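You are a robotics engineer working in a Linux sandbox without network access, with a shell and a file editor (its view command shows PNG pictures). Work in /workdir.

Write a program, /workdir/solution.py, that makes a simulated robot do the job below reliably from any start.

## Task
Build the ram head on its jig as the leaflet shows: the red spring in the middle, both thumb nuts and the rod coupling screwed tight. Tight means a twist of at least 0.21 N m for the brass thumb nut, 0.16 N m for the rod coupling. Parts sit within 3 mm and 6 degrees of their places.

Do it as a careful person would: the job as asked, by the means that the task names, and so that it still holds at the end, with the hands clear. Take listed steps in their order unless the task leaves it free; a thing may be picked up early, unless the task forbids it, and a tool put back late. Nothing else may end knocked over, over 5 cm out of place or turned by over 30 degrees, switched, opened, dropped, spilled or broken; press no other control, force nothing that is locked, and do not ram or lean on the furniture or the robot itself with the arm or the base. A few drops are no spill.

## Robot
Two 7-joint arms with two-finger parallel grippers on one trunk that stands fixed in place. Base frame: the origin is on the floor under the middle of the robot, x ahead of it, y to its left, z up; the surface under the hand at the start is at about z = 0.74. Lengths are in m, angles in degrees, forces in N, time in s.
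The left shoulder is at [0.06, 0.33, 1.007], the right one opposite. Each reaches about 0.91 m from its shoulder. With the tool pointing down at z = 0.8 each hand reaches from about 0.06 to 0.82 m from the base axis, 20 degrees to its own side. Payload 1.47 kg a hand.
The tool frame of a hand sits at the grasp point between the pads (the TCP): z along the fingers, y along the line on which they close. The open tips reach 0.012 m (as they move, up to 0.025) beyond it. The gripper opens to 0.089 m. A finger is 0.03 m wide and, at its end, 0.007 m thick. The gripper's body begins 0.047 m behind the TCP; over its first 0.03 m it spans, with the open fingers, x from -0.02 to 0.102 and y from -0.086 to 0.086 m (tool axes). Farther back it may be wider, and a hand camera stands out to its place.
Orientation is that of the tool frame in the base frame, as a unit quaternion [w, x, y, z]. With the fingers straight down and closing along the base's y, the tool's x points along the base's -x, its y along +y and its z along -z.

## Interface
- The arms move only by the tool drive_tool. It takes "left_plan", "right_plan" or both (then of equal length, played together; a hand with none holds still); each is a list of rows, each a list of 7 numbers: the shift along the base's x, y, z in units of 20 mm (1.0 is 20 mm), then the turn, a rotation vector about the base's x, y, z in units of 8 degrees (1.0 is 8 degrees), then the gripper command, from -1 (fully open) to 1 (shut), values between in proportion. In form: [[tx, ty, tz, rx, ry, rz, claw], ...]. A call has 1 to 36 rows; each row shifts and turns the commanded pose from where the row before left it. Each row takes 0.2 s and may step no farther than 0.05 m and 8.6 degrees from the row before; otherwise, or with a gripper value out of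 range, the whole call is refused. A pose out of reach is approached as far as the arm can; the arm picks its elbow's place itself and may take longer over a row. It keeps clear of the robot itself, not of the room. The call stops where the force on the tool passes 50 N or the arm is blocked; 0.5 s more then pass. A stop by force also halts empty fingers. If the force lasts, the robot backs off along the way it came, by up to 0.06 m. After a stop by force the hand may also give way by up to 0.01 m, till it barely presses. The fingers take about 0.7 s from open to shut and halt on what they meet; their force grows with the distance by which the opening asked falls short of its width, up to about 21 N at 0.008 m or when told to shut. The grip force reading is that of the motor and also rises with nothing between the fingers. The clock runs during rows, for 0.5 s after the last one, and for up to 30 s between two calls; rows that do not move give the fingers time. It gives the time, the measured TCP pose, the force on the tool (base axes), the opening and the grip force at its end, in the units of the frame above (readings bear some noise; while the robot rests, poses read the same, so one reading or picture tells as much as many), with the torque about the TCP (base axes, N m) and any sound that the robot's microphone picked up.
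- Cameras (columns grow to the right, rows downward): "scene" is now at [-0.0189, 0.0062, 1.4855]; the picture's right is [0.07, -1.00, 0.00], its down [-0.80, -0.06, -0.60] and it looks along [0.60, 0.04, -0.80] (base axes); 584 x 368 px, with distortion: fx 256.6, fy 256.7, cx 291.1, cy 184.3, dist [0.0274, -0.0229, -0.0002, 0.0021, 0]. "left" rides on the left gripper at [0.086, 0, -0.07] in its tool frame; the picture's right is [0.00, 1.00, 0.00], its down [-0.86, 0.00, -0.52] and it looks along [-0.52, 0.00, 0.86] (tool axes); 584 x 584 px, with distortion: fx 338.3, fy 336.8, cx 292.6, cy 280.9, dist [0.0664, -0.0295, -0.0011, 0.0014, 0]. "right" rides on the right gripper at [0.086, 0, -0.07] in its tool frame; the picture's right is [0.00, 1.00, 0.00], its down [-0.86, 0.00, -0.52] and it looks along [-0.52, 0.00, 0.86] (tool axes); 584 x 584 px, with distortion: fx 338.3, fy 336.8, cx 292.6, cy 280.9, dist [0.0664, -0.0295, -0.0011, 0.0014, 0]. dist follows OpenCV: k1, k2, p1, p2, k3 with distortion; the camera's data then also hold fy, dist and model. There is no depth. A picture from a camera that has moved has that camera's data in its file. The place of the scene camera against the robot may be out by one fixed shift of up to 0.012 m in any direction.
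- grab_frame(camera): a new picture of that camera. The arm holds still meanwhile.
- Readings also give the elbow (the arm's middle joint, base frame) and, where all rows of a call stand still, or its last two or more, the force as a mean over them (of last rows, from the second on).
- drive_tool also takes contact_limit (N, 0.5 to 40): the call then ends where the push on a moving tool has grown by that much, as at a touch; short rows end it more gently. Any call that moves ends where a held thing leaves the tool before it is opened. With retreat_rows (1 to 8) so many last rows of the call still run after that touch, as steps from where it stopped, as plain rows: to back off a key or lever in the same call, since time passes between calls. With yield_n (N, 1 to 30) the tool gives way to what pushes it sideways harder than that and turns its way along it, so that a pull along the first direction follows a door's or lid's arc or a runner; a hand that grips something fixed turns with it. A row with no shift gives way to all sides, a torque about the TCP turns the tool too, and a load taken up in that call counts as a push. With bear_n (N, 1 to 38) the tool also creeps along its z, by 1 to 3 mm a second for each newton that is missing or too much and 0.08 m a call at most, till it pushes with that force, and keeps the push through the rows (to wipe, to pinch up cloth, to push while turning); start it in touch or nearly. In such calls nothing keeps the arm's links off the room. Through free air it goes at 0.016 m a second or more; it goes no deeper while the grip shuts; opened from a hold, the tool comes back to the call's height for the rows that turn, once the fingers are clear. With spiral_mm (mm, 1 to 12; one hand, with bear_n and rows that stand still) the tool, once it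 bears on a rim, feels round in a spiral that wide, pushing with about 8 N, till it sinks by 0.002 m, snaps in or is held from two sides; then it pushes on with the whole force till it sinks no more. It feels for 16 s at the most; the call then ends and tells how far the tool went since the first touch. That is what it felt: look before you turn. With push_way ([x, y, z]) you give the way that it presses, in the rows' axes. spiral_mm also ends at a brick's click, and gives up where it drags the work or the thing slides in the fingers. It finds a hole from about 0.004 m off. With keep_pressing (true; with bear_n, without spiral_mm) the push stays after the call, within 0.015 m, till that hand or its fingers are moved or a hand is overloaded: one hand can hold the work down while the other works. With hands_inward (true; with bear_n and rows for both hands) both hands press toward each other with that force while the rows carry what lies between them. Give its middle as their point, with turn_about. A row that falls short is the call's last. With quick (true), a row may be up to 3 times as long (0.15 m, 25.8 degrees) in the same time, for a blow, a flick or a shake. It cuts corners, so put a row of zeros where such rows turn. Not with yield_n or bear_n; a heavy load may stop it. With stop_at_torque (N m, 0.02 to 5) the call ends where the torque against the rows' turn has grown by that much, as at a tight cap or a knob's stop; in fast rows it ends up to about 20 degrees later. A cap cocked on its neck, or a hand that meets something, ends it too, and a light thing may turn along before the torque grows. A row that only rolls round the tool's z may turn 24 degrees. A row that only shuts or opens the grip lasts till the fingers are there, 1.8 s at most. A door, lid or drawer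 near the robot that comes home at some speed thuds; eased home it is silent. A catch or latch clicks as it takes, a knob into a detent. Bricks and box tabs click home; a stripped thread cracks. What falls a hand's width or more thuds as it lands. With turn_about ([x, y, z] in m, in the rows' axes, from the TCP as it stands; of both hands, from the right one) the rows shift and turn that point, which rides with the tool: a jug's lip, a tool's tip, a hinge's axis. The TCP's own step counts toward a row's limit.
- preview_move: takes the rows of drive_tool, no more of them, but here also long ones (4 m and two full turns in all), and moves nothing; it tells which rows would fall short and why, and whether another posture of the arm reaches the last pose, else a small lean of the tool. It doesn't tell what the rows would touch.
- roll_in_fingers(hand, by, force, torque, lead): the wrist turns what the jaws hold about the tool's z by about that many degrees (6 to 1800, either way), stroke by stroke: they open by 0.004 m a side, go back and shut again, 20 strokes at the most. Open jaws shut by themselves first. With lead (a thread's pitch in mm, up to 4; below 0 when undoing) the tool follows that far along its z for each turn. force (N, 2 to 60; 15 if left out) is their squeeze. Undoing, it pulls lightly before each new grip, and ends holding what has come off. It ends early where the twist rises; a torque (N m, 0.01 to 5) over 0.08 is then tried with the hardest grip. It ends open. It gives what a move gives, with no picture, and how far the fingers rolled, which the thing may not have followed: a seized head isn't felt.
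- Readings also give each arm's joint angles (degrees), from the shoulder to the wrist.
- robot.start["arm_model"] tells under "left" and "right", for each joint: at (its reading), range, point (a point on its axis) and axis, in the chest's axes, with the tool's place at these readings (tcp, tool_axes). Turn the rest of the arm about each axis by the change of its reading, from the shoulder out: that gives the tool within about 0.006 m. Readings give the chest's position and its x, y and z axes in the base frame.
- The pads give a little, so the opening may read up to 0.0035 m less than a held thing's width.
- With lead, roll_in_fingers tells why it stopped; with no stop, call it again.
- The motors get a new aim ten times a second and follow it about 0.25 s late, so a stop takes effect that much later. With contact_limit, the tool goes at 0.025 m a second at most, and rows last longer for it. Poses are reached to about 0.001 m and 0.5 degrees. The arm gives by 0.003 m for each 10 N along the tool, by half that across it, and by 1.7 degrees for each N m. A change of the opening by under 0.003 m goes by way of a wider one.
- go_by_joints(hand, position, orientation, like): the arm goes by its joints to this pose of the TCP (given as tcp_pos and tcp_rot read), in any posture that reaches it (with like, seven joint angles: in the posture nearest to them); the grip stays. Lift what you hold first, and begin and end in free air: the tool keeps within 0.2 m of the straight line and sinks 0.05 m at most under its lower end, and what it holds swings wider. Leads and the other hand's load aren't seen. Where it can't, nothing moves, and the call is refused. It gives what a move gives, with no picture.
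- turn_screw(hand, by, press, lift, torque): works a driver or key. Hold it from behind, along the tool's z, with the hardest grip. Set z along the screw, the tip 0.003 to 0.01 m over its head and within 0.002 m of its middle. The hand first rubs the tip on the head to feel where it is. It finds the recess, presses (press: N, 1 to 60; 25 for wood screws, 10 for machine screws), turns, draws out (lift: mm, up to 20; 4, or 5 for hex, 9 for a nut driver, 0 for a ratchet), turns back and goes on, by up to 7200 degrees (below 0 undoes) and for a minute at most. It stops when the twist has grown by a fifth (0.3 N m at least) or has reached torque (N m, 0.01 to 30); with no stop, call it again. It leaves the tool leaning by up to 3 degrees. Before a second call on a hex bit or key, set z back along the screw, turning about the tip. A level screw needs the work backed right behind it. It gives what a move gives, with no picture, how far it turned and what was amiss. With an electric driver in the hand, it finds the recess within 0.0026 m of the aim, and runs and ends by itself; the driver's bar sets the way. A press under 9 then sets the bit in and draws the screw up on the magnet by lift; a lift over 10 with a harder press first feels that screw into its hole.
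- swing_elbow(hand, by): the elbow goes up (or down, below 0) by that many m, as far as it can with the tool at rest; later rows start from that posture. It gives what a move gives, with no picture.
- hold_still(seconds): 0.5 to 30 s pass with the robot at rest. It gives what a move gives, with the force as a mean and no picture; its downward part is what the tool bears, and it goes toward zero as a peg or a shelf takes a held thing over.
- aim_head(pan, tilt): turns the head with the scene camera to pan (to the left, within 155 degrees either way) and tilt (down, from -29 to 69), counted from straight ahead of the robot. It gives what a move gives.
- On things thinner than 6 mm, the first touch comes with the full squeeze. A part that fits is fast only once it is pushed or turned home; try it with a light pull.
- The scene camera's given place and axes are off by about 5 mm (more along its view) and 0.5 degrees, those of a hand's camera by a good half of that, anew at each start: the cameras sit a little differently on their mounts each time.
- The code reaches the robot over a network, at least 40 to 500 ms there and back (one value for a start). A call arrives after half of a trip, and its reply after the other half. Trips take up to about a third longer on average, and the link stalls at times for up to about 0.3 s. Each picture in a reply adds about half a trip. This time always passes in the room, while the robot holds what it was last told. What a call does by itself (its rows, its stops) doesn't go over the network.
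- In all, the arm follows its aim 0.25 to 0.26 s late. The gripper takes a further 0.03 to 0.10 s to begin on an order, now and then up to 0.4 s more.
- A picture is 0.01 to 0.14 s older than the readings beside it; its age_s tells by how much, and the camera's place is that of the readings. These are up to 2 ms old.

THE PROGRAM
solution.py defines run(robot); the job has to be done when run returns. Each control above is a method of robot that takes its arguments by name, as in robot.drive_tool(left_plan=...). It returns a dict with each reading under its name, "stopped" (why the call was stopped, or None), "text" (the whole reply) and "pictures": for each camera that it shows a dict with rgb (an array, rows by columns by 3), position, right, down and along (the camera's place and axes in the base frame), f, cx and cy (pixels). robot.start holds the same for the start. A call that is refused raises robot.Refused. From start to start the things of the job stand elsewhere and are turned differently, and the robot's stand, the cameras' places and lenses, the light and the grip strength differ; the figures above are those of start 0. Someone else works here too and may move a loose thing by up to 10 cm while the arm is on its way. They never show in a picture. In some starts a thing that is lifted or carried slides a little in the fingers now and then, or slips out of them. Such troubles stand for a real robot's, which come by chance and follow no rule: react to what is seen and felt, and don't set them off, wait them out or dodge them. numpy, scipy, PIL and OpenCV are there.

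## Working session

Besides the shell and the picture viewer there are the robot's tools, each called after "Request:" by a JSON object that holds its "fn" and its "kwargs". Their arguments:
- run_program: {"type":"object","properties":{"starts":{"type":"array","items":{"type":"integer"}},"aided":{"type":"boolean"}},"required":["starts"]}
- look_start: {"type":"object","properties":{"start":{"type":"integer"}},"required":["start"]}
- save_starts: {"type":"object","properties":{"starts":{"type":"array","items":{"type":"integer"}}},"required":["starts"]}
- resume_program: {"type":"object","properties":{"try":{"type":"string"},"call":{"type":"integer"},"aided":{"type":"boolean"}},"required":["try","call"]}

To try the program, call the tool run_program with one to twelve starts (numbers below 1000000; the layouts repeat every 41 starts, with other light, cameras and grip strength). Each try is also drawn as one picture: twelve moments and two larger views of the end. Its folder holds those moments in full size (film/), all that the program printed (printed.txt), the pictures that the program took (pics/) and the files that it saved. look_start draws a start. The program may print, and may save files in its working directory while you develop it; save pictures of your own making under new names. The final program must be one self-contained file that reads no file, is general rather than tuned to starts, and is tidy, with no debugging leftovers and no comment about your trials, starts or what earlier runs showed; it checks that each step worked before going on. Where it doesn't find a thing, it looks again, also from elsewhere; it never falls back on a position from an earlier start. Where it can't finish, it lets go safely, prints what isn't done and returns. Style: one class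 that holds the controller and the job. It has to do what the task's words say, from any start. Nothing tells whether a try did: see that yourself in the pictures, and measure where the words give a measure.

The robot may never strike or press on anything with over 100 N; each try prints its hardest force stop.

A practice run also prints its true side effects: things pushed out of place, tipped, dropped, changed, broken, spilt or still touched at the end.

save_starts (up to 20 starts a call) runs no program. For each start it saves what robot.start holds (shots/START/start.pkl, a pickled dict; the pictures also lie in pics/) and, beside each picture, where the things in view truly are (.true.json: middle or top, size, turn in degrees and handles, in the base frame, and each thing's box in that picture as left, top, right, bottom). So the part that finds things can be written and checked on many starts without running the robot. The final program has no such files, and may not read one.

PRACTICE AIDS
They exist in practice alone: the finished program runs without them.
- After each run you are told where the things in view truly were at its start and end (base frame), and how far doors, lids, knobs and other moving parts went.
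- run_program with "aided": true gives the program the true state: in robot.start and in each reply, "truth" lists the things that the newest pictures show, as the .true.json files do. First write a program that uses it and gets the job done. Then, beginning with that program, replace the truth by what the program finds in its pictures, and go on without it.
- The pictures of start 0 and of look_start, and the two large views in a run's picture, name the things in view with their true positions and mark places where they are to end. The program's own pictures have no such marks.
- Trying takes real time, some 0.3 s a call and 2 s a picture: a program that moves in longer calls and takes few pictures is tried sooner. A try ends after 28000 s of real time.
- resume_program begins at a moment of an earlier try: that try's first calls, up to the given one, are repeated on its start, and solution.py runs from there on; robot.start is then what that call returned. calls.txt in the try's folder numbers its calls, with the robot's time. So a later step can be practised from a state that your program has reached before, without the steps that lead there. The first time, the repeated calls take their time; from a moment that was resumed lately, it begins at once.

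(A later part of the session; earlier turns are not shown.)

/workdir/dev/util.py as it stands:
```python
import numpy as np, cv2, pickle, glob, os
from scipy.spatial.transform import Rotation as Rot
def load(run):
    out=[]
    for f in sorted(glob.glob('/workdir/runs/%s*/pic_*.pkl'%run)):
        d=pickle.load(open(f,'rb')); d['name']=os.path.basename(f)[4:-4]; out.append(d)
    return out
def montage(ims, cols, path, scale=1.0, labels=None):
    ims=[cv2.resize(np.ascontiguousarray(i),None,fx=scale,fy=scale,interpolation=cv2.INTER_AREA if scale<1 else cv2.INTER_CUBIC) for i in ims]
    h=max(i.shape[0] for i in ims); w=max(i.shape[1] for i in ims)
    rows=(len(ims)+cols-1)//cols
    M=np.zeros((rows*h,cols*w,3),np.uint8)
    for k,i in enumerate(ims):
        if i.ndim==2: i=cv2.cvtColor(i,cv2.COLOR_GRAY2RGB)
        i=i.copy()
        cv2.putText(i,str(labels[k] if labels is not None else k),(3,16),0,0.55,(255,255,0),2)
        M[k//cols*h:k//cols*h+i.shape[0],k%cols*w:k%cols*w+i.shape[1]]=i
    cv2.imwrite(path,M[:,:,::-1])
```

```bash
cd /workdir; ls -la . dev runs; cat dev/p0_head.py
```

```text
.:
total 40
drwxr-xr-x  7 agent agent 4096 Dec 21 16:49 .
drwxr-xr-x 22 root  root  4096 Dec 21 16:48 ..
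drwxr-xr-x  2 agent agent 4096 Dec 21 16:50 dev
drwxr-xr-x  2 agent agent 4096 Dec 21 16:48 pics
drwxr-xr-x 15 agent agent 4096 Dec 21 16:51 runs
drwxr-xr-x 22 agent agent 4096 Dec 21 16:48 shots
-rw-r--r--  1 agent agent 7680 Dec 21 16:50 solution.py
drwxr-xr-x  3 agent agent 4096 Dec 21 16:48 start0

dev:
total 128
drwxr-xr-x 2 agent agent  4096 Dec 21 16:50 .
drwxr-xr-x 7 agent agent  4096 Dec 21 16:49 ..
-rw-r--r-- 1 agent agent  1724 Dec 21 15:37 ba.py
-rw-r--r-- 1 agent agent   280 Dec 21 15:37 ba0.npy
-rw-r--r-- 1 agent agent   624 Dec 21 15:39 ba1.npy
-rw-r--r-- 1 agent agent  2064 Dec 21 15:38 ba2.py
-rw-r--r-- 1 agent agent  2159 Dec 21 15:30 base.py
-rw-r--r-- 1 agent agent   704 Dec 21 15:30 ex1.py
-rw-r--r-- 1 agent agent  1658 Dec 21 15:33 ex2.py
-rw-r--r-- 1 agent agent  1897 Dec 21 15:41 ex3.py
-rw-r--r-- 1 agent agent  1994 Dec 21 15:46 ex4.py
-rw-r--r-- 1 agent agent  5674 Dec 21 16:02 ex5.py
-rw-r--r-- 1 agent agent  1927 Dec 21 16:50 ex6.py
-rw-r--r-- 1 agent agent   948 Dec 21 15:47 jigs.py
-rw-r--r-- 1 agent agent  1387 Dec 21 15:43 lay.py
-rw-r--r-- 1 agent agent  3114 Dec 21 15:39 meas.py
-rw-r--r-- 1 agent agent  3594 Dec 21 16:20 mech.py
-rw-r--r-- 1 agent agent   925 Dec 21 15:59 ov.py
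-rw-r--r-- 1 agent agent  7554 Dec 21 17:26 p0_head.py
-rw-r--r-- 1 agent agent 21988 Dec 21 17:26 p2_vision.py
-rw-r--r-- 1 agent agent   522 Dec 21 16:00 t0.py
-rw-r--r-- 1 agent agent  1079 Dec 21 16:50 t1.py
-rw-r--r-- 1 agent agent  2881 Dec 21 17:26 tv.py
-rw-r--r-- 1 agent agent   941 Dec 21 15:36 util.py
-rw-r--r-- 1 agent agent  2940 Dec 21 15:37 vis0.py

runs:
total 60
drwxr-xr-x 15 agent agent 4096 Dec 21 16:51 .
drwxr-xr-x  7 agent agent 4096 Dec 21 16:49 ..
drwxr-xr-x  3 agent agent 4096 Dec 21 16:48 002_start1
drwxr-xr-x  2 agent agent 4096 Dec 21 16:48 003_start0
drwxr-xr-x  2 agent agent 4096 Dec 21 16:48 004_start0
drwxr-xr-x  2 agent agent 4096 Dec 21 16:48 005_start0
drwxr-xr-x  2 agent agent 4096 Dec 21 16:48 006_start14
drwxr-xr-x  2 agent agent 4096 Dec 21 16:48 006_start15
drwxr-xr-x  2 agent agent 4096 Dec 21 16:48 006_start18
drwxr-xr-x  2 agent agent 4096 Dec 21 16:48 006_start2
drwxr-xr-x  2 agent agent 4096 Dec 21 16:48 006_start7
drwxr-xr-x  2 agent agent 4096 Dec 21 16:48 006_start8
drwxr-xr-x  2 agent agent 4096 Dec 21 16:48 007_start0
drwxr-xr-x  2 agent agent 4096 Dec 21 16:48 008_start0
drwxr-xr-x  4 agent agent 4096 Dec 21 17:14 009_start0
"""Build the press ram head on its jig, step by step as the leaflet shows.

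The hand cameras survey the bench and are calibrated on the jig. Each part is then looked at
closely, taken with a grip that clears its neighbours, felt into its seat and checked there.
"""

import itertools
from functools import lru_cache
from types import SimpleNamespace as Record

import cv2
import numpy as np
from numpy.linalg import inv, norm
from scipy import ndimage
from scipy.optimize import least_squares
from scipy.spatial.transform import Rotation

MM = 0.001
AHEAD, LEFT, UP = np.eye(3)

# The robot.
SIDE = {"right": -1, "left": 1}
SHOULDER = {hand: np.array([0.06, 0.33 * side, 1.007]) for hand, side in SIDE.items()}
UPPER_ARM, FOREARM, FOREARM_BEND = 0.2977, 0.351, np.radians(12.8)
WRIST_BACK, WRIST_OFFSET = 0.247, 0.076
FULL_GAP = 89 * MM
DOWN = np.diag([-1.0, 1.0, -1.0])
TILTS = (0, 1, 2, 3, 4, 6, 9, 12, 16, 20, 25, 30, 35, 45, 50, 55, -5, -10, -15, -20, -25, -35, -45)

# The bench, and the part of it that is mapped (x and y limits).
BENCH_Z = 0.74
AREA = (0.15, 1.15, -0.8, 0.8)
RACK_TOP, RACK_FLANGE = 32 * MM, 7 * MM
LEAFLET_SLOPE, LEAFLET_TOP, CROCKERY_TOP = 2.9, 0.28, 0.13

# The jig; heights count from the bench.
GUIDE_TOP, GUIDE_RADIUS = 52 * MM, 76 * MM
HOLE_RING, HOLE_RADIUS = 41.5 * MM, 8.5 * MM
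STUD_TOP = 109.5 * MM
FOOT_HALF, FOOT_TOP = 88 * MM, 11 * MM
HOLES = [(0.0, 0.0)] + [(HOLE_RING * np.cos(a), HOLE_RING * np.sin(a))
                        for a in np.radians(np.arange(0, 360, 60))]
STUDS = [(0.0, -62 * MM), (0.0, 62 * MM)]
THREAD_PITCH_MM = 1.25


def shape(body, holes=(), face=0, grip=0, colour="grey", count=0):
    """A turned part, in mm: stacked cylinders (radius, bottom, top) and holes (x, y, radius).

    The holes open in the top of cylinder `face`; the fingers hold cylinder `grip`.
    """
    body = np.array(body, float) * MM
    return Record(body=body, holes=np.array(holes, float).reshape(-1, 3) * MM, face=body[face],
                  grip=body[grip], width=2 * body[grip, 0], middle=body[grip, 1:].mean() * UP,
                  height=body[:, 2].max(), radius=body[:, 0].max(), colour=colour, count=count)


SHAPES = {
    "punch": shape([(8, 0, 39), (11, 39, 49), (4.3, 49, 59.5)], face=1, grip=1, count=7),
    "red spring": shape([(9.8, 0, 25)], [(0, 0, 5)], colour="red", count=1),
    "yellow spring": shape([(9.8, 0, 25)], [(0, 0, 5)], colour="yellow", count=6),
    "sleeve": shape([(8.8, 0, 36)], [(0, 0, 4.7)], count=2),
    "back plate": shape([(75.7, 0, 7), (13.8, 7, 29), (4, 29, 40.5)],
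                        [(0, 62, 5), (0, -62, 5)], grip=1, count=1),
    "thumb nut": shape([(8.4, 0, 5), (13.4, 5, 16)], [(0, 0, 4.8)], face=1, grip=1,
                       colour="yellow", count=2),
    "coupling": shape([(15, 0, 18), (6.5, 18, 28), (10.9, 28, 34)], face=2, count=1),
    "guide": shape([(75.6, 42, 51.2)], [(x / MM, y / MM, 8.5) for x, y in HOLES]),
    "hole": shape([(8.5, 51.1, 51.2)]),
    "stud": shape([(4, 52, 109)]),
}
PARTS = [kind for kind, form in SHAPES.items() if form.count]

# The leaflet's steps. Heights of the part's foot, in mm: where it ends, where it meets the
# hole or stud, and how low it must be before the fingers may open; then the twist asked for.
STEPS = [
    ("punch", HOLES, 13, 52, 18, None),
    ("red spring", HOLES[:1], 62, 73, 66, None),
    ("yellow spring", HOLES[1:], 62, 73, 66, None),
    ("sleeve", STUDS, 52, 109.5, 57, None),
    ("back plate", HOLES[:1], 88, 109.5, 91, None),
    ("thumb nut", STUDS, 95, 109.5, 104.5, 0.21),
    ("coupling", HOLES[:1], 117, 129, 126, 0.16),
]


def unit(v):
    return v / norm(v, axis=-1, keepdims=True)


def frame(position=(0.0, 0.0, 0.0), rotation=np.eye(3)):
    pose = np.eye(4)
    pose[:3, :3], pose[:3, 3] = rotation, position
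    return pose


def carry(pose, points):
    """Points given in a pose's axes, expressed in its parent's."""
    return np.asarray(points) @ pose[:3, :3].T + pose[:3, 3]


def turn(vector):
    return Rotation.from_rotvec(vector).as_matrix()


def spin(degrees):
    return frame(rotation=turn(np.radians(degrees) * UP))


def raised(pose, height):
    return frame(height * UP) @ pose


def nudge(pose, twist, pivot):
    """Shift a pose by twist[:3] and turn it by twist[3:] about a pivot."""
    rotation = turn(twist[3:])
    return frame(pivot + twist[:3] + rotation @ (pose[:3, 3] - pivot), rotation @ pose[:3, :3])


def slide(direction):
    return np.r_[direction, 0.0, 0.0, 0.0]


def swivel(axis):
    return np.r_[0.0, 0.0, 0.0, axis]


def attitude(yaw, tilt, roll=0.0):
    """Tool axes: fingers down, leant about their closing line (camera up), then yawed."""
    return Rotation.from_euler("ZYX", [yaw, tilt, roll], degrees=True).as_matrix() @ DOWN


def lean(pose):
    """Degrees by which a pose's z axis is off the vertical."""
    return np.degrees(np.arccos(np.clip(pose[2, 2], -1.0, 1.0)))


def apart(a, b):
    """Level distance between two points."""
    return float(np.hypot(a[0] - b[0], a[1] - b[1]))


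def disc(radius):
    return cv2.getStructuringElement(cv2.MORPH_ELLIPSE, (2 * radius + 1,) * 2)


def tip_depth(gap):
    """How far the fingertips reach beyond the TCP; their links swing on an arc."""
    return np.sqrt(0.055 ** 2 - (gap / 2 - 0.009) ** 2) - 0.030


def finger_boxes(gap):
    """Both fingers as boxes (low corner, high corner) in the tool's axes."""
    sections = np.array([(15, 7.5, 0, 21), (16, 11, 19, 38), (18, 21, 36, 52), (18, 35, 50, 72)]) * MM
    return [np.sort([(-half, side * gap / 2, tip_depth(gap) - end),
                     (half, side * (gap / 2 + thick), tip_depth(gap) - start)], axis=0)
            for half, thick, start, end in sections for side in (1, -1)]


@lru_cache(maxsize=None)
def gripper_points(gap_mm):
    """Points all over the fingers, the gripper's body, its camera and the wrist."""
    boxes = [(box, 5 * MM) for box in finger_boxes(gap_mm * MM)]
    boxes += [(np.array(box) * MM, step * MM) for box, step in (
        ([(-24, -64, -80), (24, 64, -45)], 7), ([(-36, -58, -150), (36, 58, -80)], 9),
        ([(-60, -25, -160), (-36, 25, -102)], 9), ([(-45, -45, -210), (45, 45, -150)], 15),
        ([(70, -18, -92), (105, 18, -58)], 7), ([(36, -18, -125), (116, 18, -72)], 8),
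        ([(-105, -105, -290), (105, 105, -210)], 25))]
    points = []
    for (low, high), step in boxes:
        axes = [np.linspace(a, b, int(np.ceil((b - a) / step)) + 1) for a, b in zip(low, high)]
        block = np.stack(np.meshgrid(*axes), -1).reshape(-1, 3)
        points.append(block[(np.isclose(block, low) | np.isclose(block, high)).any(1)])
    return np.concatenate(points)


@lru_cache(maxsize=None)
def part_points(kind):
    """Points on the rims of a part, in its own axes."""
    angle = np.linspace(0, 2 * np.pi, 32, endpoint=False)
    return np.concatenate([np.c_[r * np.cos(angle), r * np.sin(angle), np.full(32, z)]
                           for r, bottom, top in SHAPES[kind].body for z in (bottom, top)])


def resting(kind, x, y, floor, slant=0.0, heading=0.0):
    """A part's pose with its grip band over a point and its lowest rim on a floor."""
    rotation = Rotation.from_euler("ZY", [heading, slant], degrees=True).as_matrix()
    middle = rotation @ SHAPES[kind].middle
    lowest = (part_points(kind) @ rotation[2]).min()
    return frame([x - middle[0], y - middle[1], floor - lowest], rotation)


def lying_slant(kind):
    """A lying punch rests on its head and its foot; the other parts lie level."""
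    return 85.6 if kind == "punch" else 90.0
```

```bash
cd /workdir; cat dev/p2_vision.py; cat dev/tv.py
```

```text
    # ------------------------------------------------------------------ pictures

    @staticmethod
    def camera_pose(picture):
        left, _, right = np.linalg.svd(np.array([picture[k] for k in ("right", "down", "along")]).T)
        return frame(picture["position"], left @ right)

    def look(self, hand):
        return self.make_view(hand, self.robot.grab_frame(camera=hand)["pictures"][hand], self.gap(hand))

    def make_view(self, hand, picture, gap):
        """Prepare a hand camera's picture: its edges, its colours and where it is not blocked."""
        view = Record(hand=hand, given=self.camera_pose(picture), gap=gap, masks={},
                      focal=np.array([picture["f"], picture.get("fy", picture["f"])]),
                      centre=np.array([picture["cx"], picture["cy"]]),
                      dist=np.array(picture.get("dist", np.zeros(5)), float),
                      rgb=np.array(picture["rgb"], np.uint8))
        view.tool = view.given @ inv(self.camera_in_tool[hand])
        view.tensor, view.edges = self.edge_field(view.rgb)
        logs = np.log(cv2.GaussianBlur(view.rgb.astype(np.float32), (0, 0), 1.0) + 6.0)
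        view.chroma = logs[..., [0, 2]] - logs[..., 1:2]
        self.mount(view)
        return view

    def mount(self, view):
        """Place a view by its camera's calibration and mask the gripper out of it."""
        view.pose = view.given @ self.mount_error[view.hand]
        view.free = np.ones(view.rgb.shape[:2], np.uint8)
        for box in finger_boxes(view.gap):
            corners = carry(view.tool, list(itertools.product(*box.T)))
            pixels = self.project(view, corners, clip=False)
            cv2.fillConvexPoly(view.free, cv2.convexHull(pixels.astype(np.int32)), 0)
        view.free[int(0.925 * len(view.free)):] = 0
        view.free = cv2.erode(view.free, np.ones((7, 7)), borderValue=0)

    @staticmethod
    def project(view, points, pose=None, clip=True):
        """Pixels of points in the base frame; points far outside the view go to (-1, -1)."""
        pose = (view.pose if pose is None else pose).astype(points.dtype)
        local = (points - pose[:3, 3]) @ pose[:3, :3]
        depth = np.maximum(local[..., 2], 5 * MM)
        x, y = local[..., 0] / depth, local[..., 1] / depth
        wide = x * x + y * y
        r2 = np.minimum(wide, 2.0)
        k1, k2, p1, p2, k3 = view.dist.tolist()
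        radial = 1 + r2 * (k1 + r2 * (k2 + r2 * k3))
        pixels = np.stack([x * radial + 2 * p1 * x * y + p2 * (r2 + 2 * x * x),
                           y * radial + p1 * (r2 + 2 * y * y) + 2 * p2 * x * y], -1)
        pixels *= view.focal
        pixels += view.centre
        if clip:
            pixels[wide >= 2.0] = -1.0
        return pixels

    @staticmethod
    def sample(image, pixels):
        """Image values at any array of pixel positions; zero outside."""
        flat = pixels.reshape(-1, 2)
        padded = np.zeros((len(flat) // 256 + 1, 256, 2), np.float32)
        padded.reshape(-1, 2)[:len(flat)] = flat
        values = cv2.remap(image, padded, None, cv2.INTER_LINEAR)
        values = values.reshape((-1,) + image.shape[2:])[:len(flat)]
        return values.reshape(pixels.shape[:-1] + image.shape[2:])

    @staticmethod
    def edge_field(rgb):
        """The colour gradient's tensor, and its direction (doubled angle) scaled to 1 on edges."""
        smooth = cv2.GaussianBlur(rgb.astype(np.float32), (0, 0), 0.8)
        gx, gy = (cv2.Scharr(smooth, cv2.CV_32F, *d, scale=1 / 32) for d in ((1, 0), (0, 1)))
        xx, yy, xy, brightness = (cv2.transform(image, np.full((1, 3), 1 / 3))
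                                  for image in (gx * gx, gy * gy, gx * gy, smooth))
        peak = cv2.dilate(xx + yy, np.ones((3, 3))) + (1.3 + 0.012 * brightness) ** 2
        return cv2.merge([xx, yy, xy]), cv2.merge([(xx - yy) / peak, 2 * xy / peak])

    def learn_mat(self, views):
        """Take the commonest chroma that each camera sees on the bench as the mat's."""
        for hand in SIDE:
            chroma = np.concatenate([v.chroma[v.free > 0][::7] for v in views if v.hand == hand])
            counts, *bins = np.histogram2d(*chroma.T, bins=100, range=[(-1.25, 1.25)] * 2)
            best = np.unravel_index(ndimage.gaussian_filter(counts, 1.5).argmax(), counts.shape)
            self.mat[hand] = np.array([b[i] + 0.0125 for b, i in zip(bins, best)], np.float32)

    def colour_mask(self, view, colour):
        """Where a view shows a colour, judged against the mat so that a colour cast drops out."""
        if not view.masks:
            red, blue = np.moveaxis(view.chroma - self.mat[view.hand], -1, 0)
            view.masks = {
                "mat": (abs(red) < 0.11) & (abs(blue) < 0.1),
                "yellow": (red > 0.2) & (blue < -0.12) & (red < 0.62 - 0.4 * blue),
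                "red": (red > 0.62 - 0.4 * blue) & (red > 0.65),
                "blue": blue > 0.42 + 0.3 * np.maximum(red - 0.2, 0.0),
                "grey": (red > 0.09) & (red < 0.62) & (blue > -0.08) & (blue < 0.45)}
        return view.masks[colour].view(np.uint8)

    def colour_votes(self, views, points, colour):
        """For each point: how many views show a colour there, and how many see it at all."""
        shown, seen = np.zeros((2,) + points.shape[:-1], np.float32)
        for view in views:
            pixels = self.project(view, points)
            free = self.sample(view.free, pixels)
            shown += self.sample(self.colour_mask(view, colour), pixels) * free
            seen += free
        return shown, seen

    def nearest_views(self, views, point, count):
        """The views that show a point, those that show it largest first."""
        showing = [v for v in views if self.sample(v.free, self.project(v, point[None]))[0]]
        return sorted(showing, key=lambda v: norm(v.pose[:3, 3] - point))[:count]

    # ------------------------------------------------------------------ fitting shapes

    @staticmethod
    def hidden(form, points, eye):
        """Which points a shape hides from an eye, all in the shape's axes."""
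        ray = eye - points
        rise = np.where(abs(ray[:, 2]) < 1e-9, 1e-9, ray[:, 2])
        nearest = -(points[:, :2] * ray[:, :2]).sum(1) / ((ray[:, :2] ** 2).sum(1) + 1e-12)
        covered = np.zeros(len(points), bool)
        for radius, bottom, top in form.body:
            ends = (np.array([[min(bottom + 0.2 * MM, top - 0.2 * MM)], [top - 0.2 * MM]])
                    - points[:, 2]) / rise
            start, end = np.maximum(ends.min(0), 0.0), np.minimum(ends.max(0), 1.0)
            closest = points[:, :2] + np.clip(nearest, start, end)[:, None] * ray[:, :2]
            covered |= (start < end) & (np.hypot(*closest.T) < radius - 0.2 * MM)
        return covered

    def outline(self, kind, pose, view, floor=0.0):
        """The edges that a shape shows above a floor: points in its axes, image normals, weights."""
        form = SHAPES[kind]
        eye = carry(inv(pose), view.pose[:3, 3])
        circles = [(0.0, 0.0, r, z, 1.0 if (z == form.face[2] if eye[2] > 0 else z == bottom) else 0.4)
                   for r, bottom, top in form.body for z in (bottom, top)]
        circles += [(x, y, r, form.face[2] if eye[2] > 0 else 0.0, 1.0) for x, y, r in form.holes]
        pieces = []
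        for x, y, r, z, weight in circles:
            angle = np.linspace(0, 2 * np.pi, int(np.clip(r / MM * 3.5, 16, 60)), endpoint=False)
            cos, sin, one = np.cos(angle), np.sin(angle), np.ones_like(angle)
            pieces.append(np.array([x + r * cos, y + r * sin, z * one, -sin, cos, 0 * one, weight * one]).T)
        off_axis = np.hypot(*eye[:2])
        for (r, bottom, top), side in itertools.product(form.body, (1, -1)):
            angle = np.arctan2(eye[1], eye[0]) + side * np.arccos(min(r / off_axis, 1.0))
            flank = [r * np.cos(angle), r * np.sin(angle), 0, 0, 0, 1, 0.7 * off_axis / norm(eye)]
            pieces.append(flank + np.arange(bottom + MM, top - 0.5 * MM, 2 * MM)[:, None] * np.eye(7)[2])
        table = np.concatenate(pieces)
        table = table[~self.hidden(form, table[:, :3], eye) & (carry(pose, table[:, :3])[:, 2] > floor)]
        pixels = self.project(view, carry(pose, table[:, :3]))
        along = self.project(view, carry(pose, table[:, :3] + 0.1 * MM * table[:, 3:6])) - pixels
        seen = self.sample(view.free, pixels) > 0
        normals = unit(along[:, ::-1] * [1, -1] + 1e-12)
        return Record(points=table[seen, :3], normals=normals[seen], weights=table[seen, 6],
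                      share=table[seen, 6].sum() / (table[:, 6].sum() + 1e-9))

    def agreement(self, view, line, poses):
        """How well an outline lies on the picture's edges at each of some poses; 1 is best."""
        points = line.points @ np.swapaxes(poses[:, :3, :3], 1, 2) + poses[:, None, :3, 3]
        nx, ny = line.normals.T
        wanted = np.c_[nx * nx - ny * ny, 2 * nx * ny] * line.weights[:, None]
        found = self.sample(view.edges, self.project(view, points.astype(np.float32)))
        return found.reshape(len(poses), -1) @ wanted.ravel() / max(line.weights.sum(), 1e-9)

    def edge_points(self, view, line, pose, reach):
        """The picture's nearest edge along each normal of an outline, with a weight for it."""
        pixels = self.project(view, carry(pose, line.points))
        offsets = np.linspace(-reach, reach, int(8 * reach) + 1)
        tensor = self.sample(view.tensor, pixels[:, None] + line.normals[:, None] * offsets[:, None])
        nx, ny = line.normals.T[..., None]
        energy = tensor[..., 0] * nx * nx + tensor[..., 1] * ny * ny + 2 * tensor[..., 2] * nx * ny
        strength = ndimage.gaussian_filter1d(np.sqrt(np.maximum(energy, 0.0)), 2.0, axis=1)
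        peaks = (strength[:, 1:-1] >= strength[:, :-2]) & (strength[:, 1:-1] > strength[:, 2:])
        merit = peaks * strength[:, 1:-1] * np.exp(-0.5 * (offsets[1:-1] / (0.6 * reach)) ** 2)
        best = merit.argmax(1) + 1
        before, top, after = (strength[np.arange(len(best)), best + i] for i in (-1, 0, 1))
        fraction = np.clip(0.5 * (after - before) / np.maximum(2 * top - before - after, 1e-6), -1, 1)
        offset = offsets[best] + fraction * (offsets[1] - offsets[0])
        weight = np.sqrt(line.weights) * top / (top + 3.0) * (merit.max(1) > 0)
        return pixels + line.normals * offset[:, None], weight

    def fit(self, kind, pose, views, freedoms, floor=0.0):
        """Lay a shape on the edges in some views; returns its pose and the agreement.

        Each freedom is (twist, range, step): the range is searched in such steps, and it
        also tells how far the given pose is trusted. Turns are about the grip band.
        """
        pivot = carry(pose, SHAPES[kind].middle)
        basis = np.array([twist for twist, _, _ in freedoms])
        ranges = np.array([span for _, span, _ in freedoms])
        views = [v for v in views if self.outline(kind, pose, v, floor).share > 0.4]
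        if not views:
            return pose, 0.0

        def lines_at(amounts):
            return [self.outline(kind, nudge(pose, amounts @ basis, pivot), v, floor) for v in views]

        def scores(amounts, lines):
            twists = amounts @ basis
            poses = np.tile(np.eye(4), (len(twists), 1, 1))
            rotations = turn(twists[:, 3:])
            poses[:, :3, :3] = rotations @ pose[:3, :3]
            poses[:, :3, 3] = pivot + twists[:, :3] + rotations @ (pose[:3, 3] - pivot)
            return np.mean([self.agreement(v, line, poses) for v, line in zip(views, lines)], 0)

        grid = np.array(list(itertools.product(*[
            np.arange(-int(span / step), int(span / step) + 1) * step for _, span, step in freedoms])))
        merit = scores(grid, lines_at(0 * ranges)) - 0.02 * norm(grid / ranges, axis=1)
        amounts = grid[merit.argmax()]
        for reach in (3.0, 2.0, 1.5):
            lines = lines_at(amounts)
            now = nudge(pose, amounts @ basis, pivot)
            found = [self.edge_points(v, line, now, reach) for v, line in zip(views, lines)]

            def misfit(trial):
                moved = nudge(pose, (trial * ranges) @ basis, pivot)
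                return np.concatenate([0.5 * trial] + [
                    weight * ((self.project(v, carry(moved, line.points)) - pixels) * line.normals).sum(1)
                    for v, line, (pixels, weight) in zip(views, lines, found)])

            amounts = least_squares(misfit, amounts / ranges, loss="cauchy", f_scale=0.5,
                                    max_nfev=6).x * ranges
        return nudge(pose, amounts @ basis, pivot), float(scores(amounts[None], lines_at(amounts))[0])

    @staticmethod
    def level_freedoms(span, step=MM):
        return [(slide(AHEAD), span, step), (slide(LEFT), span, step)]

    def fit_resting(self, kind, pose, views, span):
        """Fit a part that rests on something; only several views can tell its height."""
        freedoms = self.level_freedoms(span)
        if kind == "back plate" or 45 < lean(pose) < 135:
            freedoms.append((swivel(UP), 0.12, 0.04))
        if len(views) > 1:
            freedoms.append((slide(UP), 4 * MM, 4 * MM))
        return self.fit(kind, pose, views, freedoms)

    def colour_share(self, kind, pose, views):
        """The share of a shape's face (its side, if it lies) that shows the shape's colour."""
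        form = SHAPES[kind]
        if lean(pose) < 45:
            angle = np.linspace(0, 2 * np.pi, 16, endpoint=False)
            points = np.c_[0.77 * form.face[0] * np.c_[np.cos(angle), np.sin(angle)],
                           np.full(16, form.face[2])]
        else:
            points = np.linspace(2 * MM, form.face[2] - 2 * MM, 16)[:, None] * UP
        shown, seen = self.colour_votes(views, carry(pose, points), form.colour)
        return shown.sum() / max(seen.sum(), 1.0)

    # ------------------------------------------------------------------ the jig and the cameras

    @staticmethod
    def grid(step, z):
        x, y = np.meshgrid(np.arange(*AREA[:2], step), np.arange(*AREA[2:], step), indexing="ij")
        return np.dstack([x, y, np.full_like(x, z)]).astype(np.float32)

    def ring_map(self, views, z, radii, step):
        """How well the views show level rings with these radii round each point at height z."""
        points = self.grid(step, z)
        total, count = np.zeros((2,) + points.shape[:2], np.float32)
        half = int(max(radii) / step) + 2
        dx, dy = np.mgrid[-half:half + 1, -half:half + 1].astype(np.float32) * step
        ring = sum(np.maximum(1 - abs(np.hypot(dx, dy) - r) / step, 0) for r in radii)
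        ring, twice = ring / ring.sum(), 2 * np.arctan2(dx, dy)
        for view in views:
            near = [np.flatnonzero(abs(axis - centre) < 1.1 * (view.pose[2, 3] - z)) for axis, centre
                    in ((points[:, 0, 0], view.pose[0, 3]), (points[0, :, 1], view.pose[1, 3]))]
            window = np.s_[near[0][0]:near[0][-1] + 1, near[1][0]:near[1][-1] + 1]
            pixels = self.project(view, points[window])
            free = self.sample(view.free, pixels).astype(np.float32)
            edges = self.edge_field(self.sample(view.rgb, pixels))[1]
            along, across, seen = (
                cv2.filter2D(image * free, -1, kernel, borderType=cv2.BORDER_CONSTANT) for image, kernel
                in ((edges[..., 0], ring * np.cos(twice)), (edges[..., 1], ring * np.sin(twice)), (1, ring)))
            total[window] += (along + across) * (seen > 0.6)
            count[window] += seen * (seen > 0.6)
        return points, total / (count + 0.1)

    def find_jig(self, views):
        """The rough pose of the jig, from the view that shows its seven holes best."""
        best, pose, step = 0.35, None, 2 * MM
        for view in views:
            points, rings = self.ring_map([view], BENCH_Z + GUIDE_TOP, [HOLE_RADIUS], step)
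            rings = cv2.dilate(rings, disc(1))
            for yaw in np.arange(-30, 30, 4):
                shifts = np.rint(np.array(HOLES) @ spin(yaw)[:2, :2].T / step).astype(int)
                score = np.mean([np.roll(rings, -shift, (0, 1)) for shift in shifts], 0)
                if score.max() > best:
                    best = score.max()
                    pose = frame([*points.reshape(-1, 3)[score.argmax(), :2], BENCH_Z]) @ spin(yaw)
        return pose

    def sight(self, kind, pose, view):
        """The pixel at which a view shows the middle of a shape's face, if it shows it well."""
        if self.outline(kind, pose, view).share < 0.9:
            return None
        pose, score = self.fit(kind, pose, [view], self.level_freedoms(3 * MM))
        return self.project(view, carry(pose, [SHAPES[kind].face[2] * UP]))[0] if score > 0.4 else None

    def calibrate(self, views, parts=()):
        """Solve for the jig's pose and both cameras' mounting errors.

        The jig's holes have known places on it; standing parts tie the views together.
        """
        sights = []
        for view in views:
            guide, score = self.fit("guide", self.jig, [view], self.level_freedoms(14 * MM)
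                                    + [(swivel(UP), 0.06, 0.03)])
            marks = [("hole", guide @ frame([x, y, 0.0]) if score > 0.3 else None) for x, y in HOLES]
            marks += [(part.kind, part.pose) for part in parts]
            seen = {i: self.sight(kind, pose, view) for i, (kind, pose) in enumerate(marks)
                    if pose is not None and norm(pose[:3, 3] - view.pose[:3, 3]) < 0.45}
            seen = {i: pixel for i, pixel in seen.items() if pixel is not None}
            if seen:
                sights.append((view, list(seen), np.array(list(seen.values()))))
        if any(sum(view.hand == hand and min(marks) < len(HOLES) for view, marks, _ in sights) < 3
               for hand in SIDE):
            raise RuntimeError("the jig is seen too badly to calibrate the cameras")
        first = frame([*self.jig[:2, 3], BENCH_Z], self.jig[:3, :3])
        holes = np.c_[HOLES, np.full(len(HOLES), SHAPES["hole"].height)]
        faces = np.array([[*part.pose[:2, 3], BENCH_Z + SHAPES[part.kind].face[2]] for part in parts])
        spread = np.r_[0.05, 0.05, 0.3 * MM, 0.2, ([4 * MM] * 3 + [0.006] * 3) * 2,
                       [0.05, 0.05, 0.3 * MM] * len(parts)]

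        def unpack(trial):
            v = trial * spread
            errors = {hand: frame(e[:3], turn(e[3:])) for hand, e in zip(SIDE, v[4:16].reshape(2, 6))}
            jig = nudge(first, np.r_[v[:3], v[3] * UP], first[:3, 3])
            return jig, errors, np.r_[carry(jig, holes), faces.reshape(-1, 3) + v[16:].reshape(-1, 3)]

        def misfit(trial):
            _, errors, points = unpack(trial)
            return np.concatenate([0.4 * trial] + [
                (self.project(view, points[marks], view.given @ errors[view.hand]) - pixels).ravel()
                for view, marks, pixels in sights])

        solved = least_squares(misfit, np.zeros(len(spread)), loss="soft_l1", f_scale=0.6, max_nfev=40)
        self.last_fit = solved
        self.jig, self.mount_error, _ = unpack(solved.x)
        for view in views:
            self.mount(view)

        def studs_seen(jig):
            poses = [jig @ frame([x, y, 0.0]) for x, y in STUDS]
            return sum(self.agreement(v, self.outline("stud", pose, v), pose[None])[0]
                       for pose in poses for v in views)

        self.jig = max((self.jig @ spin(angle) for angle in (0, 60, -60)), key=studs_seen)
        self.bench = self.jig[2, 3]

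    # ------------------------------------------------------------------ finding the parts

    def plate_turn(self, pose, views):
        """The back plate's pose, turned so that its two holes lie where the views show them."""
        def score(candidate):
            return sum(self.agreement(v, self.outline("back plate", candidate, v), candidate[None])[0]
                       for v in views)

        return max((pose @ spin(angle) for angle in np.arange(0, 180, 1.5)), key=score)

    def find_standing(self, kind, views):
        """Candidates for parts of a kind that stand on the bench, by the rings on their tops."""
        form = SHAPES[kind]
        radius, _, top = form.face
        radii = [radius] + [r for _, y, r in form.holes if y == 0]
        points, score = self.ring_map(views, self.bench + top + MM, radii, max(1.25 * MM, radius / 30))
        peaks = np.argwhere((score > 0.2) & (score == cv2.dilate(score, disc(4))))
        found = []
        for i, j in sorted(peaks, key=lambda p: -score[tuple(p)])[:50]:
            pose = frame([*points[i, j, :2], self.bench])
            near = self.nearest_views(views, points[i, j], 4)
            if (apart(points[i, j], self.jig[:3, 3]) < GUIDE_RADIUS
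                    or self.colour_share(kind, pose, near) < 0.55):
                continue
            if kind == "back plate":
                pose = self.plate_turn(self.fit_resting(kind, pose, near, 4 * MM)[0], near[:3])
            pose, agreement = self.fit_resting(kind, pose, near, 3 * MM)
            found.append(Record(kind=kind, pose=pose, score=agreement))
            if len(found) >= form.count + 5:
                break
        return found

    def missing(self, kind):
        return SHAPES[kind].count - sum(part.kind == kind for part in self.loose + self.fitted)

    def accept(self, candidates, least):
        """Add the best candidates to the loose parts, as many as are missing and as have room."""
        for part in sorted(candidates, key=lambda c: -c.score):
            form = SHAPES[part.kind]
            crowded = any(
                apart(carry(part.pose, form.middle), carry(other.pose, SHAPES[other.kind].middle))
                < 0.9 * (form.radius + SHAPES[other.kind].radius) for other in self.loose)
            if part.score > least and self.missing(part.kind) > 0 and not crowded:
                self.loose.append(part)
import sys, json, time; sys.path.insert(0,'/workdir/dev')
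from util import *
np.set_printoptions(suppress=True,precision=4,linewidth=170)
parts=[p for p in ('p1_motion','p2_vision','p3_plan','p4_job') if os.path.exists('/workdir/dev/%s.py'%p)]
src=open('/workdir/dev/p0_head.py').read()+('' if 'p1_motion' in parts else 'class RamHeadBuilder:\n')+'\n'.join(open('/workdir/dev/%s.py'%p).read() for p in parts)
open('/tmp/src.py','w').write(src)
exec(compile(src,'/tmp/src.py','exec'))
def mk(s):
    st=pickle.load(open('/workdir/shots/%d/start.pkl'%s,'rb'))
    if 'p1_motion' in parts: return RamHeadBuilder(Record(start=st))
    t=RamHeadBuilder(); t.mount_error={h:np.eye(4) for h in SIDE}; t.mat={}; t.loose=[]; t.fitted=[]
    t.camera_in_tool={}
    for h in SIDE:
        w,x,y,z=st[h+'_tcp_rot']
        t.camera_in_tool[h]=inv(frame(st[h+'_tcp_pos'],Rotation.from_quat([x,y,z,w]).as_matrix()))@t.camera_pose(st['pictures'][h])
    return t
def views(t,s):
    fs=sorted(glob.glob('/workdir/runs/006_start%d/pic_*.pkl'%s))
    return [t.make_view(f.split('_')[-1][:-4],pickle.load(open(f,'rb'))['pic'],0.089) for f in fs]
def show(t):
    print('   jig',t.jig[:3,3],'yaw %.2f'%np.degrees(t.jig[1,0]),'res med %.2f'%np.median(abs(t.last_fit.fun)),len(t.last_fit.fun),*[(h,(t.mount_error[h][:3,3]*1000).round(1),Rotation.from_matrix(t.mount_error[h][:3,:3]).as_rotvec(degrees=True).round(2)) for h in SIDE])
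def truth(s): return json.load(open('/workdir/shots/%d/pics/000_scene.true.json'%s))['things']
def errs(t,s):
    th=truth(s); E=[]
    for f in t.loose:
        p=f.pose[:3,3]; n=min(th,key=lambda a:apart(a['centre'],p))
        if apart(n['centre'],p)<0.015: E.append(np.r_[p[:2]-n['centre'][:2],p[2]-0.74]*1000)
    E=np.array(E); print('   err mean',E.mean(0).round(2),'rms',np.sqrt((E**2).mean(0)).round(2),'max',abs(E).max(0).round(1))
if __name__=='__main__':
  for s in map(int,sys.argv[1:]):
    t=mk(s); V=views(t,s); sur=V[:6]+V[10:16]; T=[time.time()]
    t.learn_mat(sur); t.jig=t.find_jig(sur); T.append(time.time()); print(s,t.jig[:3,3])
    t.calibrate(V); T.append(time.time()); show(t)
    C=[c for k in PARTS for c in t.find_standing(k,V)]; t.accept(C,0.3); T.append(time.time()); errs(t,s)
    t.calibrate(V,[p for p in t.loose if p.kind!='back plate']); T.append(time.time()); show(t)
    for p in t.loose: p.pose,p.score=t.fit_resting(p.kind,p.pose,t.nearest_views(V,p.pose[:3,3],4),3*MM)
    errs(t,s); T.append(time.time())
    print('   missing',{k:t.missing(k) for k in PARTS if t.missing(k)},np.diff(T).round(1))
    print('   accepted',{k:[round(p.score,2) for p in t.loose if p.kind==k] for k in PARTS})
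    print('   rejected',[(c.kind,round(c.score,2),c.pose[:2,3].round(3).tolist()) for c in sorted(C,key=lambda c:-c.score) if not any(c is p for p in t.loose) and not any(apart(c.pose[:3,3],p.pose[:3,3])<0.015 for p in t.loose)][:5])
```

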